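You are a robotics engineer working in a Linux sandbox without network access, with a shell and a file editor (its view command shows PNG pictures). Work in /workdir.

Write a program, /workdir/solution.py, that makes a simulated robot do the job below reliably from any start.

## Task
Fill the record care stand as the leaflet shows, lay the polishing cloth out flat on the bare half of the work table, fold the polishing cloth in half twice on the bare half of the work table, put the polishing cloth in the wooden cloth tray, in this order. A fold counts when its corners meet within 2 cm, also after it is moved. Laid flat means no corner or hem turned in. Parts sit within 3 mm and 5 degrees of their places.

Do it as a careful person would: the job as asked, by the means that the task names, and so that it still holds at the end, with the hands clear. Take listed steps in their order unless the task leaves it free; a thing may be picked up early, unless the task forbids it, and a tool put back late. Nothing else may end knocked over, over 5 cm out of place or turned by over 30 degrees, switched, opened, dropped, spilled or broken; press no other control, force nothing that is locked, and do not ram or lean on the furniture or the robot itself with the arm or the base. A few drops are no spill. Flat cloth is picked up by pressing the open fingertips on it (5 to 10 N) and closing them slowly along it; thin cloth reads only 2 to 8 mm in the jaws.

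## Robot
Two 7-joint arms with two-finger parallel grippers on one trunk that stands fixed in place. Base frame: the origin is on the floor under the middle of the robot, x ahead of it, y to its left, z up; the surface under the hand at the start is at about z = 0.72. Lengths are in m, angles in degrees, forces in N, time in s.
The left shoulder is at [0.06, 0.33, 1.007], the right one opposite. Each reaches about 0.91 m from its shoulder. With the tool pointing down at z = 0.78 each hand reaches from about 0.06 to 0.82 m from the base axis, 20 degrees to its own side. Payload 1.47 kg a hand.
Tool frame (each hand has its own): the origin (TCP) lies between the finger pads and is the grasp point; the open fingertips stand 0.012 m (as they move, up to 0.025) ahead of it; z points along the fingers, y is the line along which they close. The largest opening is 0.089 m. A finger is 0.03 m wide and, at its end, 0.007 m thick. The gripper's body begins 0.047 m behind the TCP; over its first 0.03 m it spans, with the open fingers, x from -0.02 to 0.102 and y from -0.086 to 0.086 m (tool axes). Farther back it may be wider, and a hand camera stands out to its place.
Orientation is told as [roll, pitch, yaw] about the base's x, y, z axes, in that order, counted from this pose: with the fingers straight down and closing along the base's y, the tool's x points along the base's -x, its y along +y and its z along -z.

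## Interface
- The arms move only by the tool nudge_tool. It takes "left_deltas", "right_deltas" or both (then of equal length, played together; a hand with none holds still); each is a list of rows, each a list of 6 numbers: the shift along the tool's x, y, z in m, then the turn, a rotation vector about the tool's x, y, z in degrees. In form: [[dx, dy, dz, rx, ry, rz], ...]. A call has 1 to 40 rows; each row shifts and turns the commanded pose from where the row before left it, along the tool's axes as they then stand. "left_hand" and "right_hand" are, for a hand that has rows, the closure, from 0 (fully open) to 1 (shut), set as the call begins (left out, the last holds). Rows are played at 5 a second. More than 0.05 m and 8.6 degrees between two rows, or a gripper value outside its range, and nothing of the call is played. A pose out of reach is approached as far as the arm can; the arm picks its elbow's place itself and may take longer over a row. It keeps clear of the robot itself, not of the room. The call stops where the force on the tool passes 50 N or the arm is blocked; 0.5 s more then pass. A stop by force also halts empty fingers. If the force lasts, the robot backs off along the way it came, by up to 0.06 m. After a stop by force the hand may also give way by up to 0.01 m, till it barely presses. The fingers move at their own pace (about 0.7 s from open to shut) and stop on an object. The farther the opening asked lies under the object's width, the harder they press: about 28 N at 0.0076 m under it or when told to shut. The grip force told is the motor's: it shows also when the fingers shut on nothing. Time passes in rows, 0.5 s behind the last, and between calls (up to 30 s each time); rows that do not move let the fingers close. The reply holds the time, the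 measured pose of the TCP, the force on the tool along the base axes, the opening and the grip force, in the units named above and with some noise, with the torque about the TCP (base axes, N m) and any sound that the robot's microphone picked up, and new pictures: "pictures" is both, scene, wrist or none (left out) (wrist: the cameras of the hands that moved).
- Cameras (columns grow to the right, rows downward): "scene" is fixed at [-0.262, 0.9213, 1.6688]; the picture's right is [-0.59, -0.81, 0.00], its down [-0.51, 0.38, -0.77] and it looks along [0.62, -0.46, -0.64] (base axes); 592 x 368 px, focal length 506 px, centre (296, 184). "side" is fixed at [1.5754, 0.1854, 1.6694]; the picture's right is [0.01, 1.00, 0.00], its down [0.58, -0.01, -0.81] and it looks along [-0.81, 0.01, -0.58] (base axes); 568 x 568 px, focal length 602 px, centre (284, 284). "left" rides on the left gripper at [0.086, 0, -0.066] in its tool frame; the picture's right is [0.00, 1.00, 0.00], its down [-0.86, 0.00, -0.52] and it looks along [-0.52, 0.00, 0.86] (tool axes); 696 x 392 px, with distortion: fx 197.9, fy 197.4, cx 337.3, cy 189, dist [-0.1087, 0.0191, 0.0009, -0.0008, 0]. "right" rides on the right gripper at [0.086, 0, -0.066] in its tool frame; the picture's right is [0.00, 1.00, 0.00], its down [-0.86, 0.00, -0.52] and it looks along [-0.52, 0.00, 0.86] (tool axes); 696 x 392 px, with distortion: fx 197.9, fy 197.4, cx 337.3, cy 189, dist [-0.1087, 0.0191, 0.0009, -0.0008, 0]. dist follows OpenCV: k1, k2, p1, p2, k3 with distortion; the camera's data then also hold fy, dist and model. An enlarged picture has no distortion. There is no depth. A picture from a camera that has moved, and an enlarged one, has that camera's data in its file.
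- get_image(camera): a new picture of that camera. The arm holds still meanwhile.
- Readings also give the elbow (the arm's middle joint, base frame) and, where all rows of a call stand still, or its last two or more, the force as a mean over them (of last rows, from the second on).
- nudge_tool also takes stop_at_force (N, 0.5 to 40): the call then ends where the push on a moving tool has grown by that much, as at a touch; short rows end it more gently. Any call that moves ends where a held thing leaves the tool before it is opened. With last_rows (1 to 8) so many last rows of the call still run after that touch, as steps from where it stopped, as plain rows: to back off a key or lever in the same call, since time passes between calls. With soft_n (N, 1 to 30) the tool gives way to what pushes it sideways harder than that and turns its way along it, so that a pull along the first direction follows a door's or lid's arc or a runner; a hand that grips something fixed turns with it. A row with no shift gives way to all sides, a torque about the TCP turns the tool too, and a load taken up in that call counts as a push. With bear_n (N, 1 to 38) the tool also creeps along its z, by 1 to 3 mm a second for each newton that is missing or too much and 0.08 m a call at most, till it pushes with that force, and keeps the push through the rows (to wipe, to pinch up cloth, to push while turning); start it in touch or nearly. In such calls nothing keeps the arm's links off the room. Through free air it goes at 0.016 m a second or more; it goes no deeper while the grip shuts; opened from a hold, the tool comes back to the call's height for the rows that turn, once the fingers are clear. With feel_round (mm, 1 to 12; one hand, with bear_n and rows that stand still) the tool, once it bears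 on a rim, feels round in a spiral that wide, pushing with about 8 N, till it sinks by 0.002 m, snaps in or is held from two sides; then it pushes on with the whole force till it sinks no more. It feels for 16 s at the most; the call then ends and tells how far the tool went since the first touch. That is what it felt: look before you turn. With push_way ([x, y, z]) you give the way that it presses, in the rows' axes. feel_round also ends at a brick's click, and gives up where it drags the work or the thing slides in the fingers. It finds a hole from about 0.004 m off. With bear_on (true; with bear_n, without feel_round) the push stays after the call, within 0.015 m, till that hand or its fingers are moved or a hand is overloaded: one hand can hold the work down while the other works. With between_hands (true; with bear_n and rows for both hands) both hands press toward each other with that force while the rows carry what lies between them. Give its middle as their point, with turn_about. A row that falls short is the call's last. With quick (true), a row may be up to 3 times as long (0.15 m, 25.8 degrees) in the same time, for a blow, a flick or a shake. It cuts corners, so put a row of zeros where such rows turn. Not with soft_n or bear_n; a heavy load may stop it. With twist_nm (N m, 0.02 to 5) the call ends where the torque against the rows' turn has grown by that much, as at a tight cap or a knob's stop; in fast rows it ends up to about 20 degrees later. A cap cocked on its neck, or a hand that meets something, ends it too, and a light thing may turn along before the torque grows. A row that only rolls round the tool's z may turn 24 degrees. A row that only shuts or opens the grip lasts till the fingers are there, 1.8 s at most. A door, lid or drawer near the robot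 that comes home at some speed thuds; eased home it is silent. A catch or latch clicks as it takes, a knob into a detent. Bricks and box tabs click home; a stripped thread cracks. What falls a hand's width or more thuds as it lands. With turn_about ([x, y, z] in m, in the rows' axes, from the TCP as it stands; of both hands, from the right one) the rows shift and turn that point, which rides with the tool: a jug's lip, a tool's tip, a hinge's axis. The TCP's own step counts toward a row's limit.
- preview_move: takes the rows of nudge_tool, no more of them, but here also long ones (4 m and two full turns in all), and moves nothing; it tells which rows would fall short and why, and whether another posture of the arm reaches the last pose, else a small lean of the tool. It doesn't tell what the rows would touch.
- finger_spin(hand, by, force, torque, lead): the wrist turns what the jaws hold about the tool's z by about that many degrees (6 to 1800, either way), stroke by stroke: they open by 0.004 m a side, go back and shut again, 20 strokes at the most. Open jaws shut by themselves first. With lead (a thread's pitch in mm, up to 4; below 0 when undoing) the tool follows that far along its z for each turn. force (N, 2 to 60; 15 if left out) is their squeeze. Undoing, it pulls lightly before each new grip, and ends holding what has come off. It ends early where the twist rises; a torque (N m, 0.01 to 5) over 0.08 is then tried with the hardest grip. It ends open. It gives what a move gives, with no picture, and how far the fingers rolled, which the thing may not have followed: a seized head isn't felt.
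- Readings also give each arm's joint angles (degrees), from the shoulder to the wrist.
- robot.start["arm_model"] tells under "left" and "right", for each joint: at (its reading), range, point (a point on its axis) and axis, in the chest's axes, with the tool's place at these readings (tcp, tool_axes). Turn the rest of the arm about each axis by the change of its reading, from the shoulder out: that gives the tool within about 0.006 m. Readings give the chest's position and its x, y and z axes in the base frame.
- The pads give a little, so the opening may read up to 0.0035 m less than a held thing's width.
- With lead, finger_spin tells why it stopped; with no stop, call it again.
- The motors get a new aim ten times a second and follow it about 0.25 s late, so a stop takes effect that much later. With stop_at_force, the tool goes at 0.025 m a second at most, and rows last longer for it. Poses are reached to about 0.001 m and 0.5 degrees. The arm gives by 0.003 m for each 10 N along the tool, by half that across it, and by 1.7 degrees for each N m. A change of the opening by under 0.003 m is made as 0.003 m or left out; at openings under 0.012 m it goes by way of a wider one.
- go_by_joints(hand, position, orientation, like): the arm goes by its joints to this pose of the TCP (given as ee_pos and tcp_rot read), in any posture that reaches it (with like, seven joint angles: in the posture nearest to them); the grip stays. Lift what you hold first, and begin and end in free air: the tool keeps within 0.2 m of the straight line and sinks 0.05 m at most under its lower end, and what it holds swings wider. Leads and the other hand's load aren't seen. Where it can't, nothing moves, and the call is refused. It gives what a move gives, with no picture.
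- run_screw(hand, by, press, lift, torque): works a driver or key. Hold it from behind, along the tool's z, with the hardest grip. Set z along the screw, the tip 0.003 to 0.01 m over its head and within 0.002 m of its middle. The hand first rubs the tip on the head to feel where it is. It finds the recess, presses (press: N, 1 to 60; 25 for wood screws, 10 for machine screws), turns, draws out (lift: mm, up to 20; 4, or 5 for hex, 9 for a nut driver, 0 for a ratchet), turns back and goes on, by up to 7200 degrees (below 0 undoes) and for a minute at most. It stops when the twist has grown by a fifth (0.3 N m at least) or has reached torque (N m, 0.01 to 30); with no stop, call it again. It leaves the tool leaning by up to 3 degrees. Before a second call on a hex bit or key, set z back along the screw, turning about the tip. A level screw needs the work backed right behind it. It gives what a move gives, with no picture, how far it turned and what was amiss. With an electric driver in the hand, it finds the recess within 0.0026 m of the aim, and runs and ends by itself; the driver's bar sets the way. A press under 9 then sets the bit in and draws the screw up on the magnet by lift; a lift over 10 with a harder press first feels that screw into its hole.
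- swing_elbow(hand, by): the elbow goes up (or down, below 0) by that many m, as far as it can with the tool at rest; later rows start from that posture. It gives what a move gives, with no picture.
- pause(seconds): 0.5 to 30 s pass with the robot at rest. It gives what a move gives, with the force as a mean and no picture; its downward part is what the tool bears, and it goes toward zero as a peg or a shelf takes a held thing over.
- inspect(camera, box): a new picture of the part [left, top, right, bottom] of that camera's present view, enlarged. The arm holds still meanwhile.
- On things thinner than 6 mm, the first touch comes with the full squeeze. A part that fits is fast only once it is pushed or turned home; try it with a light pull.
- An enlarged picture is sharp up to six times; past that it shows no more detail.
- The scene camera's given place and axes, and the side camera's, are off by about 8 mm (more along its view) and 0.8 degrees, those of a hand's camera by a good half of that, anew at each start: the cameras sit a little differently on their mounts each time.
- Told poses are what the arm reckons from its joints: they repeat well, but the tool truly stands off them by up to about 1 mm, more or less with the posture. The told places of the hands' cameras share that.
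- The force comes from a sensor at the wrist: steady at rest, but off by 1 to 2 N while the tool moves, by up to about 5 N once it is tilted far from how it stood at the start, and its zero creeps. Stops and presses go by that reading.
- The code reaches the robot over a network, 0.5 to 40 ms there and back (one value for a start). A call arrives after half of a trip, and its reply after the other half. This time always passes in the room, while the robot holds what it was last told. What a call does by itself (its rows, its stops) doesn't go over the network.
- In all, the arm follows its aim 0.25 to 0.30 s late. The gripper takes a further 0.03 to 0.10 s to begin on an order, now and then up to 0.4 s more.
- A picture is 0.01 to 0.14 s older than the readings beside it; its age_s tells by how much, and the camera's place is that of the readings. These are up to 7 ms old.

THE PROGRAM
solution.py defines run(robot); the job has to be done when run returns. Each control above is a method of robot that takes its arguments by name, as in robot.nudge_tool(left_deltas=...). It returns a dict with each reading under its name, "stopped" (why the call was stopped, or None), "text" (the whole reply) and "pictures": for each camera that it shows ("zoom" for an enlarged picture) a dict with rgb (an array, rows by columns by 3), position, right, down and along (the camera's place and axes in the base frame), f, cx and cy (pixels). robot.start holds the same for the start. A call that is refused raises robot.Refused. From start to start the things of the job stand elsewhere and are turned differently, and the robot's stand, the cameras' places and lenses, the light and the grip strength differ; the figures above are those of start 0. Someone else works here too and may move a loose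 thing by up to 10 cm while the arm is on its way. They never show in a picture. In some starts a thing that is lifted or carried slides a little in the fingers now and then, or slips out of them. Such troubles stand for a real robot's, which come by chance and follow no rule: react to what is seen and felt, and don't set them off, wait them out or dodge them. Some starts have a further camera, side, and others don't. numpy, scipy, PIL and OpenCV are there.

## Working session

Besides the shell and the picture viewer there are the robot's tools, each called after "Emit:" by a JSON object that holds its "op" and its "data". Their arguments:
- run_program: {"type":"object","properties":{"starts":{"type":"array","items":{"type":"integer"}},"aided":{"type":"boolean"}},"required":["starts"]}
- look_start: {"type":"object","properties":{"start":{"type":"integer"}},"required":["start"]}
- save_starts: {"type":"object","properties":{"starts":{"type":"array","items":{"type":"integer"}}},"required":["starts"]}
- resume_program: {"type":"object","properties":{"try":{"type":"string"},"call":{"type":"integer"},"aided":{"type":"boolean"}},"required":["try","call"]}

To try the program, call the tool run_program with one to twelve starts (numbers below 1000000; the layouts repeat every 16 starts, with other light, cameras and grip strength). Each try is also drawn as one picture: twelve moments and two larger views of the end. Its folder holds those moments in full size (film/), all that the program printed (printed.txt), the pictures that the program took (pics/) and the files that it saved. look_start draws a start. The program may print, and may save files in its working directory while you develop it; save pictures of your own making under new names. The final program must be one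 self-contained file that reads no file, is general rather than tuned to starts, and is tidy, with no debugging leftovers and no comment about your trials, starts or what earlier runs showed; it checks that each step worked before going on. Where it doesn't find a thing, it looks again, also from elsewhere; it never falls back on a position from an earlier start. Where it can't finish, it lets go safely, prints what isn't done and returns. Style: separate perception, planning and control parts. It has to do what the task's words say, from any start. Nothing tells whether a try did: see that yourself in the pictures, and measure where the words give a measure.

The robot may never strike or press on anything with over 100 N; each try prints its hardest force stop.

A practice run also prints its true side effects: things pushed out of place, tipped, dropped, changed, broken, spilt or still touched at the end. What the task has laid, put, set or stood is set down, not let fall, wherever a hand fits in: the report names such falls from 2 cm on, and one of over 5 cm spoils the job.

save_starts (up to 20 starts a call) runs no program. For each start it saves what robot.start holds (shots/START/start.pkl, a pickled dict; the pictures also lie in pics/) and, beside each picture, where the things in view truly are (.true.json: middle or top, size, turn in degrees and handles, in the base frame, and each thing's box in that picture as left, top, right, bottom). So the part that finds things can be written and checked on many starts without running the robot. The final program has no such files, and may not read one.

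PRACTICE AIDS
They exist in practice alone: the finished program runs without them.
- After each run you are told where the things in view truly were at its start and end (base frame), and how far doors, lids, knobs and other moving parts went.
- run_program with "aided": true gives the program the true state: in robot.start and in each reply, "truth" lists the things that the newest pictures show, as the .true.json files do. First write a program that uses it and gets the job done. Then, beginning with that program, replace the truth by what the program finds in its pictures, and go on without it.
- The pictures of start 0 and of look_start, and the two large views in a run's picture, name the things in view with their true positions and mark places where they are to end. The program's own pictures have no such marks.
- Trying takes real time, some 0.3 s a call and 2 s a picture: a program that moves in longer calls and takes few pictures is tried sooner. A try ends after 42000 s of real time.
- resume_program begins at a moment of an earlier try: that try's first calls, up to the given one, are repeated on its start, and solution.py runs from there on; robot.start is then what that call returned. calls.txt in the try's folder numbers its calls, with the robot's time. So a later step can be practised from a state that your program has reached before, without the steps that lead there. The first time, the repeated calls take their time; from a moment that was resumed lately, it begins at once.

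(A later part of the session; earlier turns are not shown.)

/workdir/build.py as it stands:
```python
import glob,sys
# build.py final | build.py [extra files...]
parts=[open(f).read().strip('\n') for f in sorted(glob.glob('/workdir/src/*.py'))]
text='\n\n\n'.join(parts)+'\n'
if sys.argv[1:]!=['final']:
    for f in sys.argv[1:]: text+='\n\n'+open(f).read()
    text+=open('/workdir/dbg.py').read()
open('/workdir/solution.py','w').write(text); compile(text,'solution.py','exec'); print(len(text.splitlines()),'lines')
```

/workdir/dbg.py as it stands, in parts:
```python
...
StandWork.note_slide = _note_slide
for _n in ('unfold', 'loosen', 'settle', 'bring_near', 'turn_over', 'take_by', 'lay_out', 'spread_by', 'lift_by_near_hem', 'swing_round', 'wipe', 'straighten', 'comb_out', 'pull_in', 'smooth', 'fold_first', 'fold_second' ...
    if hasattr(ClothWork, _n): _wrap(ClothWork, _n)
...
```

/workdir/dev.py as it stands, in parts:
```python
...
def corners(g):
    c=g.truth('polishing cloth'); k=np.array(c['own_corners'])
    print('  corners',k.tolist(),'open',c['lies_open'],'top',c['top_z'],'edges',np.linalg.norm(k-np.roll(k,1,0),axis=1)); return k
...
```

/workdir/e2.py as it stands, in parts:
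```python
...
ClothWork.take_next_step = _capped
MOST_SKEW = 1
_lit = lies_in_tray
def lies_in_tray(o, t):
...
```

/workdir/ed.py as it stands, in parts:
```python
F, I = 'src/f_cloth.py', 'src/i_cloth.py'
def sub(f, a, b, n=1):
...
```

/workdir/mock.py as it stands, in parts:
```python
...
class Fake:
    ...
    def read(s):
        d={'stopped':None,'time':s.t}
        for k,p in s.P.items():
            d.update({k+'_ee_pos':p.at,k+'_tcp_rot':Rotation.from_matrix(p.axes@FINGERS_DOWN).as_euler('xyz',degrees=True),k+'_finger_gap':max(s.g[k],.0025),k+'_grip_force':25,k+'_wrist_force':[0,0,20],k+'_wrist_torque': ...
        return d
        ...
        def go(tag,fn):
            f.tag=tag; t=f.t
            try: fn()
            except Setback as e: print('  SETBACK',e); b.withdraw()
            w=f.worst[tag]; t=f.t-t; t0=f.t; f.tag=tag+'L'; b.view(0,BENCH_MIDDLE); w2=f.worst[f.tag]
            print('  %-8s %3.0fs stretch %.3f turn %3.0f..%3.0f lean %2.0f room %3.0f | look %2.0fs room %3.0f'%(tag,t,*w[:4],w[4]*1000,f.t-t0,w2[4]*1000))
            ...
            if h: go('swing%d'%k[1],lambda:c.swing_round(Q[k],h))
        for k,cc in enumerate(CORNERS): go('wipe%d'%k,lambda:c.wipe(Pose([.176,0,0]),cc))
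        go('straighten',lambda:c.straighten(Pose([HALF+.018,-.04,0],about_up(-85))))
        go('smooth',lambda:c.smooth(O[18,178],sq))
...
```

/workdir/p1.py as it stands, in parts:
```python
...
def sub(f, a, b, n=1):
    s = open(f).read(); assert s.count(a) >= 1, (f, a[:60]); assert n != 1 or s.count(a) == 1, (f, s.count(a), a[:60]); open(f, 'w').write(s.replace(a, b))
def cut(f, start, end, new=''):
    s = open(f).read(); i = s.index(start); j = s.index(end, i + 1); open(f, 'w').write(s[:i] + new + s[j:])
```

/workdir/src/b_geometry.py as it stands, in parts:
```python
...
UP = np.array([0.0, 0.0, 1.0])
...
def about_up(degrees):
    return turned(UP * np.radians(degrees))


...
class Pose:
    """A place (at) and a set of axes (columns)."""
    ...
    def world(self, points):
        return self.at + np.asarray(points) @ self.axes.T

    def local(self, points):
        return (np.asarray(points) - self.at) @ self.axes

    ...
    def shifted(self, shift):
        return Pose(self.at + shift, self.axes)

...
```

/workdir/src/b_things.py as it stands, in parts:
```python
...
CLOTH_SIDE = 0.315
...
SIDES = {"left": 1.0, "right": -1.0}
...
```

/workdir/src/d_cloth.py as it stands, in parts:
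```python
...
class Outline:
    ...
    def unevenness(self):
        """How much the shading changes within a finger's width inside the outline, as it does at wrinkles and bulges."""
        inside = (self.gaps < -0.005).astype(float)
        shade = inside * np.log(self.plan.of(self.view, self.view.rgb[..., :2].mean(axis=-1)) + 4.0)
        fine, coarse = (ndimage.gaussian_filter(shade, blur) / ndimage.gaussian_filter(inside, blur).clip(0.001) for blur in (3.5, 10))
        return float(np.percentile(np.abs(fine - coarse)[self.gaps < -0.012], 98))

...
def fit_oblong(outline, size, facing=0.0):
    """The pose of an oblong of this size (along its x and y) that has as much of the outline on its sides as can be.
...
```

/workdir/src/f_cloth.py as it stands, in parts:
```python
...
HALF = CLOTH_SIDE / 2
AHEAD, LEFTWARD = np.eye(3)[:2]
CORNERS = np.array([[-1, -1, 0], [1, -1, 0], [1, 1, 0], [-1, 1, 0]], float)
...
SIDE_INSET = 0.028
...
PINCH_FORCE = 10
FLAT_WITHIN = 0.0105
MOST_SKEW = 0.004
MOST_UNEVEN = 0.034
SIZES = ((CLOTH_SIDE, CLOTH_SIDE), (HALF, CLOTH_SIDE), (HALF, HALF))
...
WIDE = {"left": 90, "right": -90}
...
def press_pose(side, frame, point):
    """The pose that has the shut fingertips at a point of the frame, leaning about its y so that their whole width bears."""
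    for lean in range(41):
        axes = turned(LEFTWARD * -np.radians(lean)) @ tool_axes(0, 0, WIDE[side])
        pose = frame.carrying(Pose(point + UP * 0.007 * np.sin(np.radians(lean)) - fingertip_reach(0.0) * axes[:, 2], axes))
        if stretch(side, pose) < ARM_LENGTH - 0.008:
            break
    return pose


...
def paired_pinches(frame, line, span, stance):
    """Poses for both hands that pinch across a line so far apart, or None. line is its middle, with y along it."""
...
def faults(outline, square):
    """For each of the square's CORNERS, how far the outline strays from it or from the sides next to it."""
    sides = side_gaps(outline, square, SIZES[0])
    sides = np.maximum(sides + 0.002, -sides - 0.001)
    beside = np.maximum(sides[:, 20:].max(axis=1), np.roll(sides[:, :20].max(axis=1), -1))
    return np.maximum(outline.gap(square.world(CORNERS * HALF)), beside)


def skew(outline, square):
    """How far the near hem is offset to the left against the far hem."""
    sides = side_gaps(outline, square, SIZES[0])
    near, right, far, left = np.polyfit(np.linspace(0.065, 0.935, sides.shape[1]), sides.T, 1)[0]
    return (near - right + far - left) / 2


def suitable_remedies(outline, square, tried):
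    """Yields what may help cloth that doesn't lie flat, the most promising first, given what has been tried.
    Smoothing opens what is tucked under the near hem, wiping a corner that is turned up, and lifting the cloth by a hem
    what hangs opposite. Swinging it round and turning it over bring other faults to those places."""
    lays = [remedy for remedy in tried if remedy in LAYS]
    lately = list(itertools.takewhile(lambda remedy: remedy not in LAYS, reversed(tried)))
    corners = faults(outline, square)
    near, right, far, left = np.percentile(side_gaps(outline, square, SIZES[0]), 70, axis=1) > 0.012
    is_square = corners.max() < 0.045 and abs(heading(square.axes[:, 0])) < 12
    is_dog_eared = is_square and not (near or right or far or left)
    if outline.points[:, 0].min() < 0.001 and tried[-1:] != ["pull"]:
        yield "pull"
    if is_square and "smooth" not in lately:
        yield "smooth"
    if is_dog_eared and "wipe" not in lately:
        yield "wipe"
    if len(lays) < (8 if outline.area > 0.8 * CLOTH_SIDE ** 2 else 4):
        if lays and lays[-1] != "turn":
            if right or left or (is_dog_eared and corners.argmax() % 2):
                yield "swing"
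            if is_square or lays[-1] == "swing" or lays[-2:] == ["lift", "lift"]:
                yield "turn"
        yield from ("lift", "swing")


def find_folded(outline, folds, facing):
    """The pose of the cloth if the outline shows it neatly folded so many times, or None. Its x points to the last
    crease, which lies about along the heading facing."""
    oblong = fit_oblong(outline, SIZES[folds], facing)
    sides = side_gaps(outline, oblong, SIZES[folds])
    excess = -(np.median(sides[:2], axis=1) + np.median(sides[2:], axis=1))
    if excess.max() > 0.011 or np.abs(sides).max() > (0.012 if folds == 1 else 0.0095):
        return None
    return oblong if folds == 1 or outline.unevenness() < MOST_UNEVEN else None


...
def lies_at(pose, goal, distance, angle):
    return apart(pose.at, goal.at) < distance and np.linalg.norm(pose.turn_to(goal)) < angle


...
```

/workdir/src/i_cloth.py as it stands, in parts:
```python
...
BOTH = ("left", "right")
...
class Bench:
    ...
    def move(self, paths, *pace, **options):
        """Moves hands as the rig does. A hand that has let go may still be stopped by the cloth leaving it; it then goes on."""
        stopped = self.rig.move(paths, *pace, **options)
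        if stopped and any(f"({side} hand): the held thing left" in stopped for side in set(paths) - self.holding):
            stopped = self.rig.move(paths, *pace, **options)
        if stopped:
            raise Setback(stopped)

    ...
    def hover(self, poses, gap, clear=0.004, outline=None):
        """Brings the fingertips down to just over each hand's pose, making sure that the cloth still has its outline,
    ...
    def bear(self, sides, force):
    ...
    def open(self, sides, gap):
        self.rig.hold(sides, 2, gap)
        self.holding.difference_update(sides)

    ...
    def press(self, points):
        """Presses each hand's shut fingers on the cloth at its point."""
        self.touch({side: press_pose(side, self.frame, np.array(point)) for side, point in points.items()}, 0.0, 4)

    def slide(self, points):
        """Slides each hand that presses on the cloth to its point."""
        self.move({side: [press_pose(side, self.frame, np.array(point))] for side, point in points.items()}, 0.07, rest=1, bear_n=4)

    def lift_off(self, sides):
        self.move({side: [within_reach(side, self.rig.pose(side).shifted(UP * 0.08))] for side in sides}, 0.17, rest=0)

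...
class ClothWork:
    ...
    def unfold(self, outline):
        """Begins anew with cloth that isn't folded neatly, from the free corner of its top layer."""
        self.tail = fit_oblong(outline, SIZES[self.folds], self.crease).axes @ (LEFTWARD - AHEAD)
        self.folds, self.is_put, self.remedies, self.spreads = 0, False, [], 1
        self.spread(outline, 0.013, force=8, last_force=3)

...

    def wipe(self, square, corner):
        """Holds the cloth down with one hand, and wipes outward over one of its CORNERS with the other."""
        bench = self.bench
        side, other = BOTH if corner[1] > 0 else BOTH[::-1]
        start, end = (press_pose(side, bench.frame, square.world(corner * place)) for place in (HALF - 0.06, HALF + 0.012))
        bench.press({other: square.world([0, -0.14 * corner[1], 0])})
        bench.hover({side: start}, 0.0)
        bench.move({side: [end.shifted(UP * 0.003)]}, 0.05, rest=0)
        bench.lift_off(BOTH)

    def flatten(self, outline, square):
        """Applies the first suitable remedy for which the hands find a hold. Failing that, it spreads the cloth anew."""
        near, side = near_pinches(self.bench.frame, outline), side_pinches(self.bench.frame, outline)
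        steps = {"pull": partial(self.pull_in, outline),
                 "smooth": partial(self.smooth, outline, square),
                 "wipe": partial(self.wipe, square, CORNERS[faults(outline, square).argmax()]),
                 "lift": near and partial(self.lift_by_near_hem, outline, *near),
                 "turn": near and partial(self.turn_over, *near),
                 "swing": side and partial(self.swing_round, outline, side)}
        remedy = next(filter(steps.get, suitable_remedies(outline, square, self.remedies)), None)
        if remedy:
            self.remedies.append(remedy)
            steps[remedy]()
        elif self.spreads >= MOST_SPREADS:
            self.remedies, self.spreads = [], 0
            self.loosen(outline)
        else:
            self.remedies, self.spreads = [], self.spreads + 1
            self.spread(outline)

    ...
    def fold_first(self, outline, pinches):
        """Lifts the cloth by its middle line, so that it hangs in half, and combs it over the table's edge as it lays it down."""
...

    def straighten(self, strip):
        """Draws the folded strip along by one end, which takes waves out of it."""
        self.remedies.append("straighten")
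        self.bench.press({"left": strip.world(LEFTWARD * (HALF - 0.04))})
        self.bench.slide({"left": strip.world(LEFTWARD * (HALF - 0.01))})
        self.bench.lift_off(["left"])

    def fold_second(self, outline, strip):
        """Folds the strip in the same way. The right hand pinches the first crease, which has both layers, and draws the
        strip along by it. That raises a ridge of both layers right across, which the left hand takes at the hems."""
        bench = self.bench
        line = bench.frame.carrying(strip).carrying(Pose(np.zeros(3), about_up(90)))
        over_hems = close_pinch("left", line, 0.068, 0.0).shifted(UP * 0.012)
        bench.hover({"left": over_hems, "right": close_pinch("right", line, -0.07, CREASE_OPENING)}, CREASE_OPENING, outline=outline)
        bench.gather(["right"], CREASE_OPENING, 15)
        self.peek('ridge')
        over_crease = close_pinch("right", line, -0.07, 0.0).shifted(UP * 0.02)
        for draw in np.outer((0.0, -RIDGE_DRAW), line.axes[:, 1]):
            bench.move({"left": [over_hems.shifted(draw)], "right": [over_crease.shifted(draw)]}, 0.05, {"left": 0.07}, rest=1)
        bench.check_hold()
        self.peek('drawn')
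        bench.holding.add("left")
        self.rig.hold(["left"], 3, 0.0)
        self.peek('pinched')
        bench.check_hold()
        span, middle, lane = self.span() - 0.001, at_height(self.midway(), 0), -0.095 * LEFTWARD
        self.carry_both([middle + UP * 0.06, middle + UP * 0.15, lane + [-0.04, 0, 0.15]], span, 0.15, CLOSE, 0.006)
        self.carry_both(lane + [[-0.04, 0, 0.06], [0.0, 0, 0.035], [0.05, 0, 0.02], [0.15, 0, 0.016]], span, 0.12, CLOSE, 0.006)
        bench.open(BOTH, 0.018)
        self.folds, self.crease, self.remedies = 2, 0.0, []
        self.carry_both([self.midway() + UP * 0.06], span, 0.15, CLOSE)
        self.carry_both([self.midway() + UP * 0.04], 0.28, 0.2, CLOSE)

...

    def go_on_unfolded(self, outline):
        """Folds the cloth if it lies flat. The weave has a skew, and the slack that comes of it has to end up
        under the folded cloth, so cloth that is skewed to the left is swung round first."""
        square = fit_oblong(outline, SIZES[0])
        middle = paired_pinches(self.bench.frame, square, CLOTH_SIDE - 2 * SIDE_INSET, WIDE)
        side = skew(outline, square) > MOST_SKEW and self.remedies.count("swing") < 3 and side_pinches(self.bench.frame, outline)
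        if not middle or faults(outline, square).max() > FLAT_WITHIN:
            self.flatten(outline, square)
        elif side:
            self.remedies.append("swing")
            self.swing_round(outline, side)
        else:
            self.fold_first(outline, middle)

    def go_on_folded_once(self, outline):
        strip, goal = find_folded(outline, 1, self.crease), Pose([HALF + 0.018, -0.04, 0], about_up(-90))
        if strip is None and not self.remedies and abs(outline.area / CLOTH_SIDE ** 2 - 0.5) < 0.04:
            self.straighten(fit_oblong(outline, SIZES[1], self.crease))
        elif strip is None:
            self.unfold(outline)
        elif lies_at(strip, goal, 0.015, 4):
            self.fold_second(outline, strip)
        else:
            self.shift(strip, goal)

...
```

```bash
cd /workdir; cat > p6.py <<'E'
from p1 import *
I,F='src/i_cloth.py','src/f_cloth.py'
s=open(F).read(); i=s.index('def skew('); j=s.index('def suitable_remedies')
open('xq.py','a').write('\n'+s[i:j])
cut(F,'def skew(','def suitable_remedies')
sub(F,'FLAT_WITHIN = 0.0105\nMOST_SKEW = 0.004\n','IRON_INSETS = ((0.05, 0.028), (0.023, 0.023), (0.014, 0.014), (0.006, 0.006))\nNEAT_WITHIN = 0.0065\nFLAT_WITHIN = 0.0105\n')
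sub(F,'''    """The pose that has the shut fingertips at a point of the frame, leaning about its y so that their whole width bears."""
''','''    """The pose that has the shut fingertips on the table at a point of the frame, leaning so that their whole width bears."""
    point = np.maximum(point, [0.008, -np.inf, 0])
''')
sub(F,'Smoothing opens what is tucked under the near hem, wiping a corner','Smoothing opens what is tucked under the near hem, ironing a corner')
sub(F,'''    if is_square and "smooth" not in lately:
''','''    if corners.max() <= FLAT_WITHIN and tried[-1:] != ["iron"]:
        yield "iron"
    if is_square and "smooth" not in lately:
''')
sub(F,'''    if is_dog_eared and "wipe" not in lately:
        yield "wipe"
''','''    if is_dog_eared and lately[:1] == ["smooth"]:
        yield "iron"
''')
sub(F,'''    if excess.max() > 0.011 or np.abs(sides).max() > (0.012 if folds == 1 else 0.0095):
        return None
    return oblong if folds == 1 or outline.unevenness() < MOST_UNEVEN else None
''','''    if excess.max() > 0.011 or np.abs(sides).max() > (0.012 if folds == 1 else 0.0095):
        return None
    return oblong if outline.unevenness() < MOST_UNEVEN else None
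''')
cut(I,'    def wipe(self','    def flatten(self','''    def iron(self, oblong, hem):
        """Walks the shut fingers outward over both corners of the hem that lies at this x of an oblong, and presses at
        each step. That opens a corner that is turned up, and takes the curl out of it."""
        bench = self.bench
        steps = [{side: press_pose(side, bench.frame, oblong.world([hem - np.copysign(deep, hem), sign * (HALF - wide), 0]))
                  for side, sign in SIDES.items()} for deep, wide in IRON_INSETS]
        bench.hover(steps[0], 0.0, 0.005)
        for step in zip(steps, steps[1:]):
            bench.move({side: [poses[side].shifted(UP * 0.005) for poses in step] for side in BOTH}, 0.05, rest=0)
            bench.bear(BOTH, 10)
        bench.lift_off(BOTH)

''')
sub(I,'''"wipe": partial(self.wipe, square, CORNERS[faults(outline, square).argmax()]),''','''"iron": partial(self.iron, square, HALF * CORNERS[faults(outline, square).argmax(), 0]),''')
cut(I,'    def straighten(self','    def fold_second(self','''    def straighten(self, strip, goal):
        """Draws the folded strip a little toward its goal by one end, which takes waves out of it."""
        self.remedies.append("straighten")
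        way = np.copysign(1, strip.local(goal.at)[1]) * LEFTWARD
        self.bench.press({"left": strip.world(way * (HALF - 0.04))})
        self.bench.slide({"left": strip.world(way * (HALF - 0.021))})
        self.bench.lift_off(["left"])

''')
cut(I,'    def go_on_unfolded(self','        elif lies_at(strip, goal','''    def go_on_unfolded(self, outline):
        square = fit_oblong(outline, SIZES[0])
        pinches = paired_pinches(self.bench.frame, square, CLOTH_SIDE - 2 * SIDE_INSET, WIDE)
        if pinches and faults(outline, square).max() <= (FLAT_WITHIN if self.remedies[-1:] == ["iron"] else NEAT_WITHIN):
            self.fold_first(outline, pinches)
        else:
            self.flatten(outline, square)

    def go_on_folded_once(self, outline):
        strip, goal = find_folded(outline, 1, self.crease), Pose([HALF + 0.018, -0.04, 0], about_up(-90))
        if strip is None and self.remedies.count("straighten") < 3 and abs(outline.area / CLOTH_SIDE ** 2 - 0.5) < 0.04:
            self.straighten(fit_oblong(outline, SIZES[1], self.crease), goal)
        elif strip is None:
            self.unfold(outline)
        elif "iron" not in self.remedies:
            self.remedies.append("iron")
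            self.iron(strip, -HALF / 2)
''')
sub(I,'press_pose(side, self.frame, np.array(point))','press_pose(side, self.frame, point)',2)
sub('build.py',"if sys.argv[1:]!=['final']:","if sys.argv[1:]==['final']:\n    import re\n    text=re.sub(r'(?m)^ *self\\.(peek\\(.*\\)|report\\(outline\\)|note\\(outline, grip\\))\\n','',text)\nelse:")
sub('dbg.py',"'wipe'","'iron'")
sub('mock.py',"for k,cc in enumerate(CORNERS): go('wipe%d'%k,lambda:c.wipe(Pose([.176,0,0]),cc))","for k in (-1,1): go('iron%d'%k,lambda:c.iron(Pose([.176,0,0],about_up(5)),k*HALF))\n        go('irons',lambda:c.iron(Pose([.095,0,0]),-HALF/2))")
sub('mock.py',"go('straighten',lambda:c.straighten(Pose([HALF+.018,-.04,0],about_up(-85))))","for k,p in enumerate((Pose([HALF+.01,-.04,0],about_up(-85)),Pose([HALF+.03,-.04,0],about_up(-90)),Pose([.095,0,0]))): go('straight%d'%k,lambda:c.straighten(p,Pose([HALF+.018,-.04,0],about_up(-90))))")
sub('mock2.py',"'straighten',","'straighten','iron',")
sub('e2.py',"MOST_SKEW = 1\n","")
E
python p6.py && python build.py xp.py xq.py e2.py && cat lib.py | head -20 && timeout 500 python mock.py 2>&1 | grep -E "^\(0|iron|straight|SETB|Error|Trace|smooth "
```

```text
2554 lines
import glob,pickle,json,time,sys,os
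for _f in sorted(glob.glob('/workdir/src/*.py')): exec(compile(open(_f).read(),_f,'exec'))
np.set_printoptions(precision=2,suppress=True,linewidth=170)
def draw(view,bs,k=1.0):
    im=cv2.resize(view.rgb[...,::-1].astype(np.uint8),None,fx=k,fy=k,interpolation=cv2.INTER_CUBIC)
    for b in bs:
        m=EdgeMatches(view,b,[o for o in bs if o is not b],0.001)
        for u,w in zip(view.project(b.world(m.points)),m.weights): cv2.circle(im,tuple(int(x) for x in np.round((u+.5)*k-.5)),1 if k>1 else 0,(0,255,0) if w>.3 else (255,0,255),-1)
    return im
def undist(p):
    if 'dist' not in p: return p
    K=np.array([[p['f'],0,p['cx']-.5],[0,p['fy'],p['cy']-.5],[0,0,1]]); K2=K.copy(); K2[0,0]=K2[1,1]=p['f']*.88
    q=dict(p); q['rgb']=cv2.undistort(p['rgb'],K,np.array(p['dist']),None,K2); q['f']=K2[0,0]; return q
def loadview(f):
    z,name,mount,gains,hands,T=pickle.load(open(f,'rb')); c=Camera(); c.mount=mount; c.gains=gains
    scr=[Body(hand_shape(g,s!=name),a,R) for s,(a,R,g) in hands.items()]
    v=View(z,c,scr); v.hands=hands; return v,T
def truebody(shape,t): return Body(shape,[*t['centre'][:2],t['foot_top_z'][0]],about_up(t['yaw']+90))
def sheet(ims,cols,out='v/a.png'):
    h=max(i.shape[0] for i in ims);w=max(i.shape[1] for i in ims); M=np.zeros((h*((len(ims)+cols-1)//cols),w*cols,3),np.uint8)
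(0.47, 0.48)
(5, 114) [array([  47., -107.,    0.]), array([ 281., -108.,    5.])] ['smooth', 'swing', 'turn', 'lift', 'swing'] ['iron', 'swing', 'turn', 'lift', 'swing']
(5, 235) [array([  62., -106.,    0.]), array([ 282., -110.,    5.])] ['smooth', 'turn', 'lift', 'swing'] ['iron', 'turn', 'lift', 'swing']
(8, 270) [array([ 56., -95.,   0.]), array([ 278., -105.,    5.])] ['smooth', 'turn', 'lift', 'swing'] ['iron', 'turn', 'lift', 'swing']
  iron-1    15s stretch 0.591 turn  20..126 lean  3 room  38 | look  4s room  82
  iron1     16s stretch 0.632 turn  20..117 lean 34 room  38 | look  5s room  82
  irons     15s stretch 0.591 turn  20..128 lean  3 room  39 | look  4s room  83
  straight0  10s stretch 0.629 turn  20..107 lean  9 room 9000 | look  4s room 9000
  straight1  10s stretch 0.593 turn  20..116 lean  3 room 9000 | look  4s room 9000
  straight2  10s stretch 0.594 turn  20..122 lean  3 room 9000 | look  4s room 9000
  smooth    27s stretch 0.631 turn  20..129 lean 24 room  40 | look  5s room  97
(0.47, 0.38)
(5, 114) [array([  47., -107.,    0.]), array([ 291., -108.,    3.])] ['smooth', 'swing', 'turn', 'lift', 'swing'] ['iron', 'swing', 'turn', 'lift', 'swing']
(5, 235) [array([  62., -106.,    0.]), array([ 307., -111.,    4.])] ['smooth', 'turn', 'lift', 'swing'] ['iron', 'turn', 'lift', 'swing']
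(8, 270) [array([ 56., -95.,   0.]), array([ 303., -106.,    4.])] ['smooth', 'turn', 'lift', 'swing'] ['iron', 'turn', 'lift', 'swing']
  iron-1    15s stretch 0.624 turn  28..117 lean  3 room  38 | look  4s room  82
  iron1     15s stretch 0.632 turn  28..110 lean 21 room  38 | look  5s room  81
  irons     15s stretch 0.624 turn  28..119 lean  3 room  39 | look  4s room  83
  straight0  10s stretch 0.630 turn  29..114 lean 18 room 9000 | look  4s room 9000
  straight1  10s stretch 0.626 turn  29..125 lean  3 room 9000 | look  4s room 9000
  straight2  10s stretch 0.627 turn  29..130 lean  3 room 9000 | look  4s room 9000
  smooth    27s stretch 0.629 turn  28..120 lean 13 room  40 | look  5s room  97
(0.32, 0.38)
(5, 114) [array([  47., -107.,    0.]), array([ 291., -108.,    0.])] ['smooth', 'swing', 'turn', 'lift', 'swing'] ['iron', 'swing', 'turn', 'lift', 'swing']
(5, 235) [array([  62., -106.,    0.]), array([ 302., -111.,    0.])] ['smooth', 'turn', 'lift', 'swing'] ['iron', 'turn', 'lift', 'swing']
(8, 270) [array([ 56., -95.,   0.]), array([ 303., -106.,    0.])] ['smooth', 'turn', 'lift', 'swing'] ['iron', 'turn', 'lift', 'swing']
  iron-1    15s stretch 0.515 turn  36..127 lean  3 room  38 | look  4s room  82
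  iron1     15s stretch 0.575 turn  36..115 lean  3 room  38 | look  4s room  82
  irons     15s stretch 0.515 turn  36..129 lean  3 room  39 | look  4s room  83
  straight0  10s stretch 0.570 turn  36..120 lean  3 room 9000 | look  4s room 9000
  straight1  10s stretch 0.518 turn  36..136 lean  3 room 9000 | look  4s room 9000
  straight2  10s stretch 0.519 turn  37..140 lean  3 room 9000 | look  4s room 142
  smooth    27s stretch 0.546 turn  36..131 lean  3 room  40 | look  4s room  97
(0.32, 0.53)
(5, 114) [array([  47., -107.,    0.]), array([ 291., -108.,    0.])] ['smooth', 'swing', 'turn', 'lift', 'swing'] ['iron', 'swing', 'turn', 'lift', 'swing']
(5, 235) [array([  62., -106.,    0.]), array([ 302., -111.,    0.])] ['smooth', 'turn', 'lift', 'swing'] ['iron', 'turn', 'lift', 'swing']
(8, 270) [array([ 56., -95.,   0.]), array([ 303., -106.,    0.])] ['smooth', 'turn', 'lift', 'swing'] ['iron', 'turn', 'lift', 'swing']
  iron-1    15s stretch 0.464 turn  19..141 lean  3 room  38 | look  5s room  82
  iron1     16s stretch 0.633 turn  19..127 lean  3 room  38 | look  5s room  82
  irons     15s stretch 0.464 turn  19..143 lean  3 room  39 | look  4s room  83
  straight0  10s stretch 0.513 turn  20..106 lean  3 room 9000 | look  4s room 9000
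  straight1  10s stretch 0.465 turn  20..119 lean  3 room 9000 | look  4s room 9000
  straight2  10s stretch 0.466 turn  20..127 lean  3 room 9000 | look  4s room 9000
  smooth    27s stretch 0.614 turn  19..144 lean  3 room  40 | look  5s room  97
```

```bash
cd /workdir; python - <<'E'
from p1 import *
sub('src/f_cloth.py','    if corners.max() <= FLAT_WITHIN and tried[-1:] != ["iron"]:','    if is_square and corners.max() <= FLAT_WITHIN and tried[-1:] != ["iron"]:')
sub('src/f_cloth.py','lately[:1] == ["smooth"]','tried[-1:] == ["smooth"]')
E
cat src/a_head.py src/b_geometry.py src/b_things.py src/e_plan.py
```

```text
"""Fill the record care stand, then lay the polishing cloth flat, fold it twice and put it in its tray.

The file has five parts: geometry, what is known of the things, perception, planning and control,
followed by the steps of the job. Lengths are in m and angles in degrees unless a comment says otherwise.
"""

import contextlib
import itertools
from dataclasses import dataclass
from functools import partial

import cv2
import numpy as np
from scipy import ndimage
from scipy.spatial.transform import Rotation

# ======================================================================================
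# Geometry
# ======================================================================================

UP = np.array([0.0, 0.0, 1.0])
FINGERS_DOWN = np.diag([-1.0, 1.0, -1.0])


def turned(vector):
    """Rotation matrix of a rotation vector in radians."""
    return cv2.Rodrigues(np.asarray(vector, float))[0]


def about_up(degrees):
    return turned(UP * np.radians(degrees))


def tool_axes(roll=0.0, pitch=0.0, yaw=0.0):
    """The tool's axes (columns, base frame) for an orientation as the robot tells it."""
    return Rotation.from_euler("xyz", [roll, pitch, yaw], degrees=True).as_matrix() @ FINGERS_DOWN


def heading(vector):
    return float(np.degrees(np.arctan2(vector[1], vector[0])))


def wrapped(degrees, period=360.0):
    return (degrees + period / 2) % period - period / 2


def unit(vector):
    vector = np.asarray(vector, float)
    return vector / np.maximum(np.linalg.norm(vector, axis=-1, keepdims=True), 1e-12)


def at_height(point, z):
    return np.array([point[0], point[1], z], float)


def apart(a, b):
    """Level distance between two points."""
    return float(np.hypot(a[0] - b[0], a[1] - b[1]))


def circle(count):
    """So many level unit vectors, evenly spread."""
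    angle = np.linspace(0, 2 * np.pi, count, endpoint=False)
    return np.c_[np.cos(angle), np.sin(angle), np.zeros(count)]


def around(point, half, height=0.0):
    """The corners of a level square about a point, and of the same square higher up."""
    return np.array([point + np.array([x, y, z]) for x in (-half, half) for y in (-half, half) for z in (0, height)])


class Shape:
    """A rigid thing in its own frame, with z up from its foot. All sizes are given in mm.

    cylinders (x, y, radius, z0, z1) and boxes (x0, x1, y0, y1, z0, z1) are its bulk. The outlines of the
    cylinders, the circles in rims (x, y, radius, z) and the level rectangles in frames (x0, x1, y0, y1, z)
    are the edges that a camera sees. spots gives, for each of its colours (the main one first), circles
    (x, y, radius, z) of that colour."""

    def __init__(self, cylinders=(), boxes=(), rims=(), frames=(), spots=None):
        self.cylinders = np.array(cylinders, float).reshape(-1, 5) / 1000
        self.boxes = np.array(boxes, float).reshape(-1, 6) / 1000
        self.rims = np.array(rims, float).reshape(-1, 4) / 1000
        self.frames = np.array(frames, float).reshape(-1, 5) / 1000
        self.spots = {colour: np.vstack([[x, y, z] + radius * circle(12 if radius else 2) for x, y, radius, z in circles]) / 1000
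                      for colour, circles in (spots or {}).items()}
        self.height = max([*self.cylinders[:, 4], *self.boxes[:, 5]])

    def edges(self, eye):
        """Points on the edges as seen from eye, and the edges' directions there."""
        points, ways = [], []
        for x, y, radius, z in self.rims:
            ring = circle(36 if radius > 0.006 else 12)
            points.append([x, y, z] + radius * ring)
            ways.append(np.cross(UP, ring))
        for x, y, radius, z0, z1 in self.cylinders:
            towards = np.arctan2(eye[1] - y, eye[0] - x)
            spread = np.arccos(min(radius / max(apart(eye, (x, y)), 1e-6), 1.0))
            heights = np.linspace(z0, z1, 14 if z1 - z0 > 0.03 else 7)[1:-1]
            for angle in (towards - spread, towards + spread):
                points.append(np.c_[np.tile([x + radius * np.cos(angle), y + radius * np.sin(angle)], (len(heights), 1)), heights])
                ways.append(np.tile(UP, (len(heights), 1)))
        for x0, x1, y0, y1, z in self.frames:
            corners = np.array([[x0, y0, z], [x1, y0, z], [x1, y1, z], [x0, y1, z]])
            for a, b in zip(corners, np.roll(corners, -1, axis=0)):
                share = np.linspace(0.12, 0.88, 32 if apart(a, b) > 0.1 else 16)[:, None]
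                points.append(a + share * (b - a))
                ways.append(np.tile(unit(b - a), (len(share), 1)))
        return np.vstack(points), np.vstack(ways)

    def skin(self, spacing=0.006):
        """Points spread over the surface of the bulk."""
        def steps(low, high):
            return np.linspace(low, high, 2 + int((high - low) / spacing))

        points = []
        for x, y, radius, z0, z1 in self.cylinders:
            points += [[x, y, z] + radius * circle(4 + int(2 * np.pi * radius / spacing)) for z in steps(z0, z1)]
        for box in self.boxes:
            grid = np.stack(np.meshgrid(*map(steps, box[0::2], box[1::2])), axis=-1).reshape(-1, 3)
            points.append(grid[((grid == box[0::2]) | (grid == box[1::2])).any(axis=1)])
        return np.vstack(points)

    def distance(self, points):
        """Distance of each point from the bulk, below zero inside it."""
        gaps = []
        for x, y, radius, z0, z1 in self.cylinders:
            gaps.append(np.c_[np.hypot(points[:, 0] - x, points[:, 1] - y) - radius,
                              np.maximum(z0 - points[:, 2], points[:, 2] - z1)])
        for box in self.boxes:
            gaps.append(np.maximum(box[0::2] - points, points - box[1::2]))
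        return np.min([np.linalg.norm(np.maximum(g, 0), axis=1) + np.minimum(g.max(axis=1), 0) for g in gaps], axis=0)

    def hides(self, points, eye, margin):
        """Whether the bulk, grown by margin, lies between each point and the eye."""
        ray = eye - points
        ray = np.where(np.abs(ray) < 1e-9, 1e-9, ray)
        hidden = np.zeros(len(points), bool)
        for x, y, radius, z0, z1 in self.cylinders:
            ends = (np.array([[z0 - margin], [z1 + margin]]) - points[:, 2]) / ray[:, 2]
            first, last = np.maximum(ends.min(axis=0), 0), np.minimum(ends.max(axis=0), 1)
            offset = points[:, :2] - [x, y]
            nearest = np.clip(-(offset * ray[:, :2]).sum(axis=1) / (ray[:, :2] ** 2).sum(axis=1), first, last)
            hidden |= (first < last) & (np.linalg.norm(offset + nearest[:, None] * ray[:, :2], axis=1) < radius + margin)
        for box in self.boxes:
            low, high = (box[0::2] - margin - points) / ray, (box[1::2] + margin - points) / ray
            hidden |= np.maximum(np.minimum(low, high).max(axis=1), 0) < np.minimum(np.maximum(low, high).min(axis=1), 1)
        return hidden


class Pose:
    """A place (at) and a set of axes (columns)."""

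    def __init__(self, at, axes=None):
        self.at = np.array(at, float)
        self.axes = np.eye(3) if axes is None else np.array(axes, float)

    def world(self, points):
        return self.at + np.asarray(points) @ self.axes.T

    def local(self, points):
        return (np.asarray(points) - self.at) @ self.axes

    def carrying(self, relative):
        """Where something is that has the given pose relative to this one."""
        return Pose(self.world(relative.at), self.axes @ relative.axes)

    def relative(self, other):
        """The other pose as seen from this one."""
        return Pose(self.local(other.at), self.axes.T @ other.axes)

    def inverse(self):
        return self.relative(Pose(np.zeros(3)))

    def shifted(self, shift):
        return Pose(self.at + shift, self.axes)

    def turn_to(self, other):
        """The rotation vector, in this pose's axes and in degrees, that leads to the other's axes."""
        return Rotation.from_matrix(self.axes.T @ other.axes).as_rotvec(degrees=True)

    def toward(self, other, share):
        return Pose(self.at + share * (other.at - self.at), self.axes @ turned(np.radians(share * self.turn_to(other))))


class Body(Pose):
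    """A shape at a pose: at is its foot."""

    def __init__(self, shape, at, axes=None):
        super().__init__(at, axes)
        self.shape = shape

    @property
    def yaw(self):
        return heading(self.axes[:, 0])

    @property
    def tilt(self):
        return float(np.degrees(np.arccos(np.clip(self.axes[2, 2], -1, 1))))

    @property
    def middle(self):
        return self.world(UP * self.shape.height / 2)

    def put(self, pose):
        return Body(self.shape, pose.at, pose.axes)

    def moved(self, change):
        """The body shifted by change[:3] and turned about its middle by change[3:], both in base axes."""
        turn = turned(change[3:])
        return Body(self.shape, self.middle + change[:3] + turn @ (self.at - self.middle), turn @ self.axes)

    def skin(self, spacing=0.006):
        return self.world(self.shape.skin(spacing))

    def distance(self, points):
        return self.shape.distance(self.local(points))

    def hides(self, points, eye, margin):
        return self.shape.hides(self.local(points), self.local(eye), margin)
# ======================================================================================
# What is known of the things: their sizes and colours, and the leaflet's steps
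# ======================================================================================

TABLE_Z = 0.72
TABLE = Body(Shape(boxes=[(0, 2000, -2000, 2000, -50, 0)]), (0, 0, TABLE_Z))

BOARD = Shape(boxes=[(-150, 150, -120, 120, 0, 28)], frames=[(-149.2, 149.2, -119.3, 119.3, 28)])
BOARD_Z = TABLE_Z + BOARD.height
LADEN_BOARD = Shape(boxes=[(-150, 150, -120, 120, 0, 170)])

# The stand's x points from the trough to the wells, its y from the pins to the wells.
STAND = Shape(
    cylinders=[(22, -72, 3, 9, 24), (-28, -24, 3, 9, 23.5)],
    boxes=[(-55, 55, -108, 108, 0, 7.5), (2, 55, 5, 108, 0, 24), (-16, 1, 5, 108, 0, 17.5), (-55, -46, 5, 108, 0, 17.5),
           (-46, -16, 5, 10.5, 0, 17.5), (-46, -16, 102.5, 108, 0, 17.5), (-50, -14, -99, -63, 0, 13.8)],
    rims=[(28, 80, 18.8, 23.6), (28, 28, 12.4, 23.6), (-32, -81, 15.8, 13.8), (-32, -81, 19.5, 13.8),
          (22, -72, 2.4, 23.8), (-28, -24, 2.5, 23.2)],
    frames=[(-55, 55, -108.3, 108.3, 7.2), (2, 55, 5, 108, 23.6), (-46.1, -15.9, 10.4, 102.6, 17.3)],
    spots={"walnut": [(10, -40, 12, 8), (30, -90, 10, 8), (-25, -48, 8, 8), (28, 51, 6, 24), (-8, 40, 4, 18)]})
STAND_FLOOR = 0.008

# The room behind the stand is kept free: the leaflet leans there. In the stand's frame.
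LEAFLET = Shape(boxes=[(76, 300, -330, 330, -28, 50), (92, 300, -330, 330, 50, 130), (112, 300, -330, 330, 130, 250)])


@dataclass(frozen=True, eq=False)
class Part:
    """A part of the stand. seat is its place in the stand's frame and depth how far it sinks into or over
    its holder. Each of its holds, the best first, is a width and the fingertips' height above its foot.
    A part that isn't round is taken across its x, at one of the given shifts along its y."""
    name: str
    shape: Shape
    seat: tuple
    depth: float
    holds: tuple
    shifts: tuple = ()

    @property
    def is_round(self):
        return not self.shifts


PARTS = (
    Part("record wash bottle",
         Shape(cylinders=[(0, 0, 17.9, 0, 75), (0, 0, 10.1, 81, 105)],
               rims=[(0, 0, 17.85, 0.5), (0, 0, 17.9, 20), (0, 0, 17.9, 65.7), (0, 0, 10.1, 81), (0, 0, 10.1, 104)],
               spots={"blue": [(0, 0, 14.5, 79), (0, 0, 18, 70), (0, 0, 18, 10)]}),
         seat=(0.028, 0.080), depth=0.016, holds=((0.036, 0.045),)),
    Part("stylus fluid vial",
         Shape(cylinders=[(0, 0, 11.45, 0, 41), (0, 0, 7.9, 46, 64)],
               rims=[(0, 0, 11.45, 0.5), (0, 0, 11.45, 10.2), (0, 0, 11.45, 35), (0, 0, 7.9, 46), (0, 0, 7.9, 62.7)],
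               spots={"green": [(0, 0, 9.8, 43.5), (0, 0, 11.5, 38.5), (0, 0, 11.5, 5)]}),
         seat=(0.028, 0.028), depth=0.016, holds=((0.023, 0.022), (0.023, 0.029), (0.016, 0.047))),
    Part("record weight",
         Shape(cylinders=[(0, 0, 27.5, 0, 14), (0, 0, 15.6, 17.4, 36)],
               rims=[(0, 0, 27.3, 14), (0, 0, 15.6, 17.4), (0, 0, 15.6, 35)],
               spots={"steel": [(0, 0, 22, 16), (0, 0, 10, 36), (0, 0, 4, 36)]}),
         seat=(0.022, -0.072), depth=0.016, holds=((0.032, 0.020),)),
    Part("single adaptor",
         Shape(cylinders=[(0, 0, 18.85, 0, 12.6)],
               rims=[(0, 0, 18.85, 0), (0, 0, 18.85, 12.6), (0, 0, 3.45, 12.6), (0, 0, 3.45, 0)],
               spots={"yellow": [(0, 0, 15, 13), (0, 0, 8, 13), (0, 0, 15, 0), (0, 0, 8, 0)]}),
         seat=(-0.028, -0.024), depth=0.016, holds=((0.038, 0.003),)),
    Part("velvet record brush",
         Shape(boxes=[(-13.6, 13.6, -44.4, 44.4, 0, 29.5)],
               frames=[(-13.2, 13.2, -44, 44, 0.6), (-13.3, 13.3, -44.1, 44.1, 9.8), (-13.1, 13.1, -44.2, 44.2, 29.1)],
               spots={"beech": [(0, -34, 7, 30), (0, 0, 8, 30), (0, 34, 7, 30)],
                      "velvet": [(x, y, 0, 5) for x in (-8, 0, 8) for y in (-44.2, 44.2)]}),
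         seat=(-0.031, 0.0565), depth=0.010, holds=((0.028, 0.014), (0.028, 0.018)),
         shifts=(0, -0.008, 0.008, -0.016, 0.016, -0.022, 0.022)),
    Part("bubble level",
         Shape(cylinders=[(0, 0, 14.7, 0, 17.8)],
               rims=[(0, 0, 14.6, 0.5), (0, 0, 13.1, 18), (0, 0, 4.8, 18)],
               spots={"lime": [(0, 0, 10.5, 18), (0, 0, 8, 18)]}),
         seat=(-0.032, -0.081), depth=0.006, holds=((0.030, 0.0085),)),
)

TRAY = Shape(boxes=[(-112.5, 112.5, -112.5, 112.5, 0, 5), (-112.5, -107.5, -112.5, 112.5, 0, 21.5), (107.5, 112.5, -112.5, 112.5, 0, 21.5),
                    (-112.5, 112.5, -112.5, -107.5, 0, 21.5), (-112.5, 112.5, 107.5, 112.5, 0, 21.5)],
             frames=[(-111.5, 111.5, -111.5, 111.5, 21.5), (-112, 112, -112, 112, 0.5), (-107, 107, -107, 107, 5.5)])
TRAY_FLOOR = 0.005
TRAY_ROOM = 0.215

CLOTH_SIDE = 0.315

CREAM = np.array([1.0, 0.955, 0.845])

# Green over red and blue over red of each colour, once the board's top is balanced to CREAM.
COLOURS = {
    "blue": ((1.1, 9.0), (1.35, 9.0)),
    "green": ((1.3, 9.0), (0.5, 2.2)),
    "lime": ((1.02, 1.3), (0.0, 0.58)),
    "yellow": ((0.70, 0.99), (0.0, 0.38)),
    "steel": ((0.92, 1.12), (0.895, 1.3)),
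    "beech": ((0.80, 0.90), (0.53, 0.71)),
    "velvet": ((0.1, 0.62), (0.2, 0.9)),
    "walnut": ((0.58, 0.88), (0.30, 0.785)),
}

WIDEST_GAP = 0.089
SHOULDERS = {"left": np.array([0.06, 0.33, 1.007]), "right": np.array([0.06, -0.33, 1.007])}
SIDES = {"left": 1.0, "right": -1.0}
HAND_CAMERA = Pose([0.086, 0.0, -0.066], np.c_[[0, 1, 0], [-0.855, 0, -0.518], [-0.518, 0, 0.855]])


def fingertip_reach(gap):
    """Tool z of the fingertips at an opening: the fingers swing on links and reach farther as they shut."""
    return float(np.sqrt(0.055 ** 2 - (gap / 2 - 0.009) ** 2) - 0.030)


def hand_shape(gap, whole=True):
    """The gripper in the tool's frame: fingers, links and body, and if whole also camera, cable box and wrist."""
    tip, half, links = 1000 * fingertip_reach(gap), 500 * gap, 58 + 310 * gap
    boxes = [(-8, 8, -links, links, -80, -48), (-26, 26, -52, 52, -110, -47)]
    for low, high, wide, thick in ((0, 9, 16, 9), (9, 22, 16, 16), (22, 39, 16, 23), (39, 50, 11, 30), (50, 72, 10, 35)):
        boxes += [(-wide, wide, half, half + thick, tip - high, tip - low),
                  (-wide, wide, -half - thick, -half, tip - high, tip - low)]
    if not whole:
        return Shape(boxes=boxes)
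    return Shape(boxes=[*boxes, (68, 110, -17, 17, -102, -46), (30, 80, -10, 10, -130, -90), (-60, -30, -18, 18, -135, -85)],
                 cylinders=[(0, 0, 50, -260, -110)])
# ======================================================================================
# Planning: what the arms reach, how to take a part and which way to go
# ======================================================================================

ARM_LENGTH = 0.638
WRIST_LENGTH = 0.247
MOST_TURN = 336


def stretch(side, pose):
    """How far the arm has to stretch from its shoulder for a pose of the tool."""
    along = pose.axes[:, 2]
    wrist = pose.at - WRIST_LENGTH * along - SHOULDERS[side]
    return float(np.hypot(wrist @ along, np.linalg.norm(np.cross(wrist, along)) - 0.076))


def tool_yaw(axes):
    return heading(axes[:, 1]) - 90.0


def wrist_turn(side, pose):
    """The tool's yaw, counted outward from the line of the arm. The last joint's stop lies at zero."""
    return (SIDES[side] * (tool_yaw(pose.axes) - heading(pose.at - SHOULDERS[side])) + 20.0) % 360.0 - 20.0


def reachable(side, pose, most_turn=215):
    return stretch(side, pose) < ARM_LENGTH and 12 <= wrist_turn(side, pose) <= most_turn


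def is_cramped(side, pose):
    """Whether the wrist is so near the shoulder that the elbow is at its stop."""
    return np.linalg.norm(pose.at - WRIST_LENGTH * pose.axes[:, 2] - SHOULDERS[side]) < 0.215


def within_reach(side, pose):
    """The pose, with the fingers leaning away from the shoulder, or toward it, as much as the arm needs to get there."""
    hinge = np.cross(unit(at_height(pose.at - SHOULDERS[side], 0)), UP) * (-1 if is_cramped(side, pose) else 1)
    for lean in range(0, 61):
        leaned = Pose(pose.at, turned(hinge * np.radians(lean)) @ pose.axes)
        if stretch(side, leaned) < ARM_LENGTH - 0.004 and not is_cramped(side, leaned):
            break
    return leaned


def yaw_for(side, point, turn):
    """The tool's yaw that has the wrist turned by so much at a point."""
    return heading(point - SHOULDERS[side]) + SIDES[side] * turn


def look_pose(side, eye, target, yaw):
    """A pose of the tool that has its camera at eye, and target in the part of the picture that the gripper leaves free."""
    ahead = np.degrees(np.arctan2((target - eye) @ about_up(yaw)[:, 0], eye[2] - target[2]))
    axes = tool_axes(0, np.clip(14.0 - ahead, -30, 15), yaw)
    return within_reach(side, Pose(eye - axes @ HAND_CAMERA.at, axes))


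def clearances(points, obstacles):
    """The least distance of the points from each obstacle."""
    return np.array([obstacle.distance(points).min() for obstacle in obstacles])


def between(side, start, goal, spacing=0.03):
    """Poses from start (left out) to goal, along which the wrist doesn't pass its stop."""
    swing = SIDES[side] * (wrist_turn(side, goal) - wrist_turn(side, start))
    swing += wrapped(heading(goal.at - SHOULDERS[side]) - heading(start.at - SHOULDERS[side]))
    unswung = Pose(goal.at, about_up(-swing) @ goal.axes)
    count = 1 + int(max(np.linalg.norm(goal.at - start.at) / spacing, abs(swing) / 15))
    poses = [(share, start.toward(unswung, share)) for share in np.linspace(0, 1, count + 1)[1:]]
    return [Pose(pose.at, about_up(share * swing) @ pose.axes) for share, pose in poses]


def route(side, start, goal, skin, obstacles, margin):
    """Waypoints up, across and down, as low as keeps the skin (points in the tool's frame) off the obstacles."""
    for floor in np.arange(min(start.at[2], goal.at[2]), 1.1, 0.008):
        ends = [Pose(at_height(pose.at, max(pose.at[2], floor)), pose.axes) for pose in (start, goal)]
        across = [ends[0], *between(side, *ends)]
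        if all(clearances(pose.world(skin), obstacles).min() > margin for pose in across):
            break
    return [*across, goal]


@dataclass
class Grasp:
    """pose is the tool's pose relative to the part; width is the part's width between the fingers."""
    pose: Pose
    width: float

    @property
    def opening(self):
        return self.width + 0.014

    @property
    def release(self):
        return self.width + 0.006


def grasp_choices(part):
    """All the ways to take an upright part from above, each with a cost for being less sure."""
    for rank, (width, height) in enumerate(part.holds):
        for pitch in (0, -4, -8, -12, -16, -20, -25, 8, 16):
            lean = np.radians(abs(pitch))
            for yaw in range(0, 360, 6) if part.is_round else (90, 270):
                axes = tool_axes(0, pitch, yaw)
                for shift in part.shifts or (0.0,):
                    pad = np.array([0, shift, height + 0.016 * np.sin(lean) + 0.005 * np.cos(lean)])
                    at = pad - axes[:, 2] * (fingertip_reach(width) - 0.005)
                    yield Grasp(Pose(at, axes), width), 4 * rank + 0.4 * abs(pitch) + 150 * abs(shift)


def plan_grasp(side, part, origin, destination, obstacles):
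    """The grasp that leaves the hand the most room both where the part is and where it goes, or None."""
    skins, best, least = {}, None, np.inf
    wanted = np.array([0.003 if obstacle.shape is STAND else 0.011 for obstacle in obstacles])
    choices = [(grasp, cost + 0.02 * abs(wrist_turn(side, destination.carrying(grasp.pose)) - 45))
               for grasp, cost in grasp_choices(part)]
    for grasp, cost in sorted(choices, key=lambda choice: choice[1]):
        if cost >= least:
            break
        ends = [origin.carrying(grasp.pose), destination.carrying(grasp.pose)]
        if not all(reachable(side, end.shifted(UP * rise)) for end in ends for rise in (0, 0.05)):
            continue
        if grasp.width not in skins:
            skins[grasp.width] = [hand_shape(gap).skin(0.009) for gap in (grasp.opening, grasp.release)]
        rooms = np.array([clearances(np.vstack([end.world(skin), end.world(skin) + UP * 0.025]), obstacles)
                          for end, skin in zip(ends, skins[grasp.width])])
        cost += (0.3 * (1000 * np.maximum(wanted - rooms, 0)) ** 2).sum()
        if rooms.min() > -0.001 and cost < least:
            best, least = grasp, cost
    return best
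```

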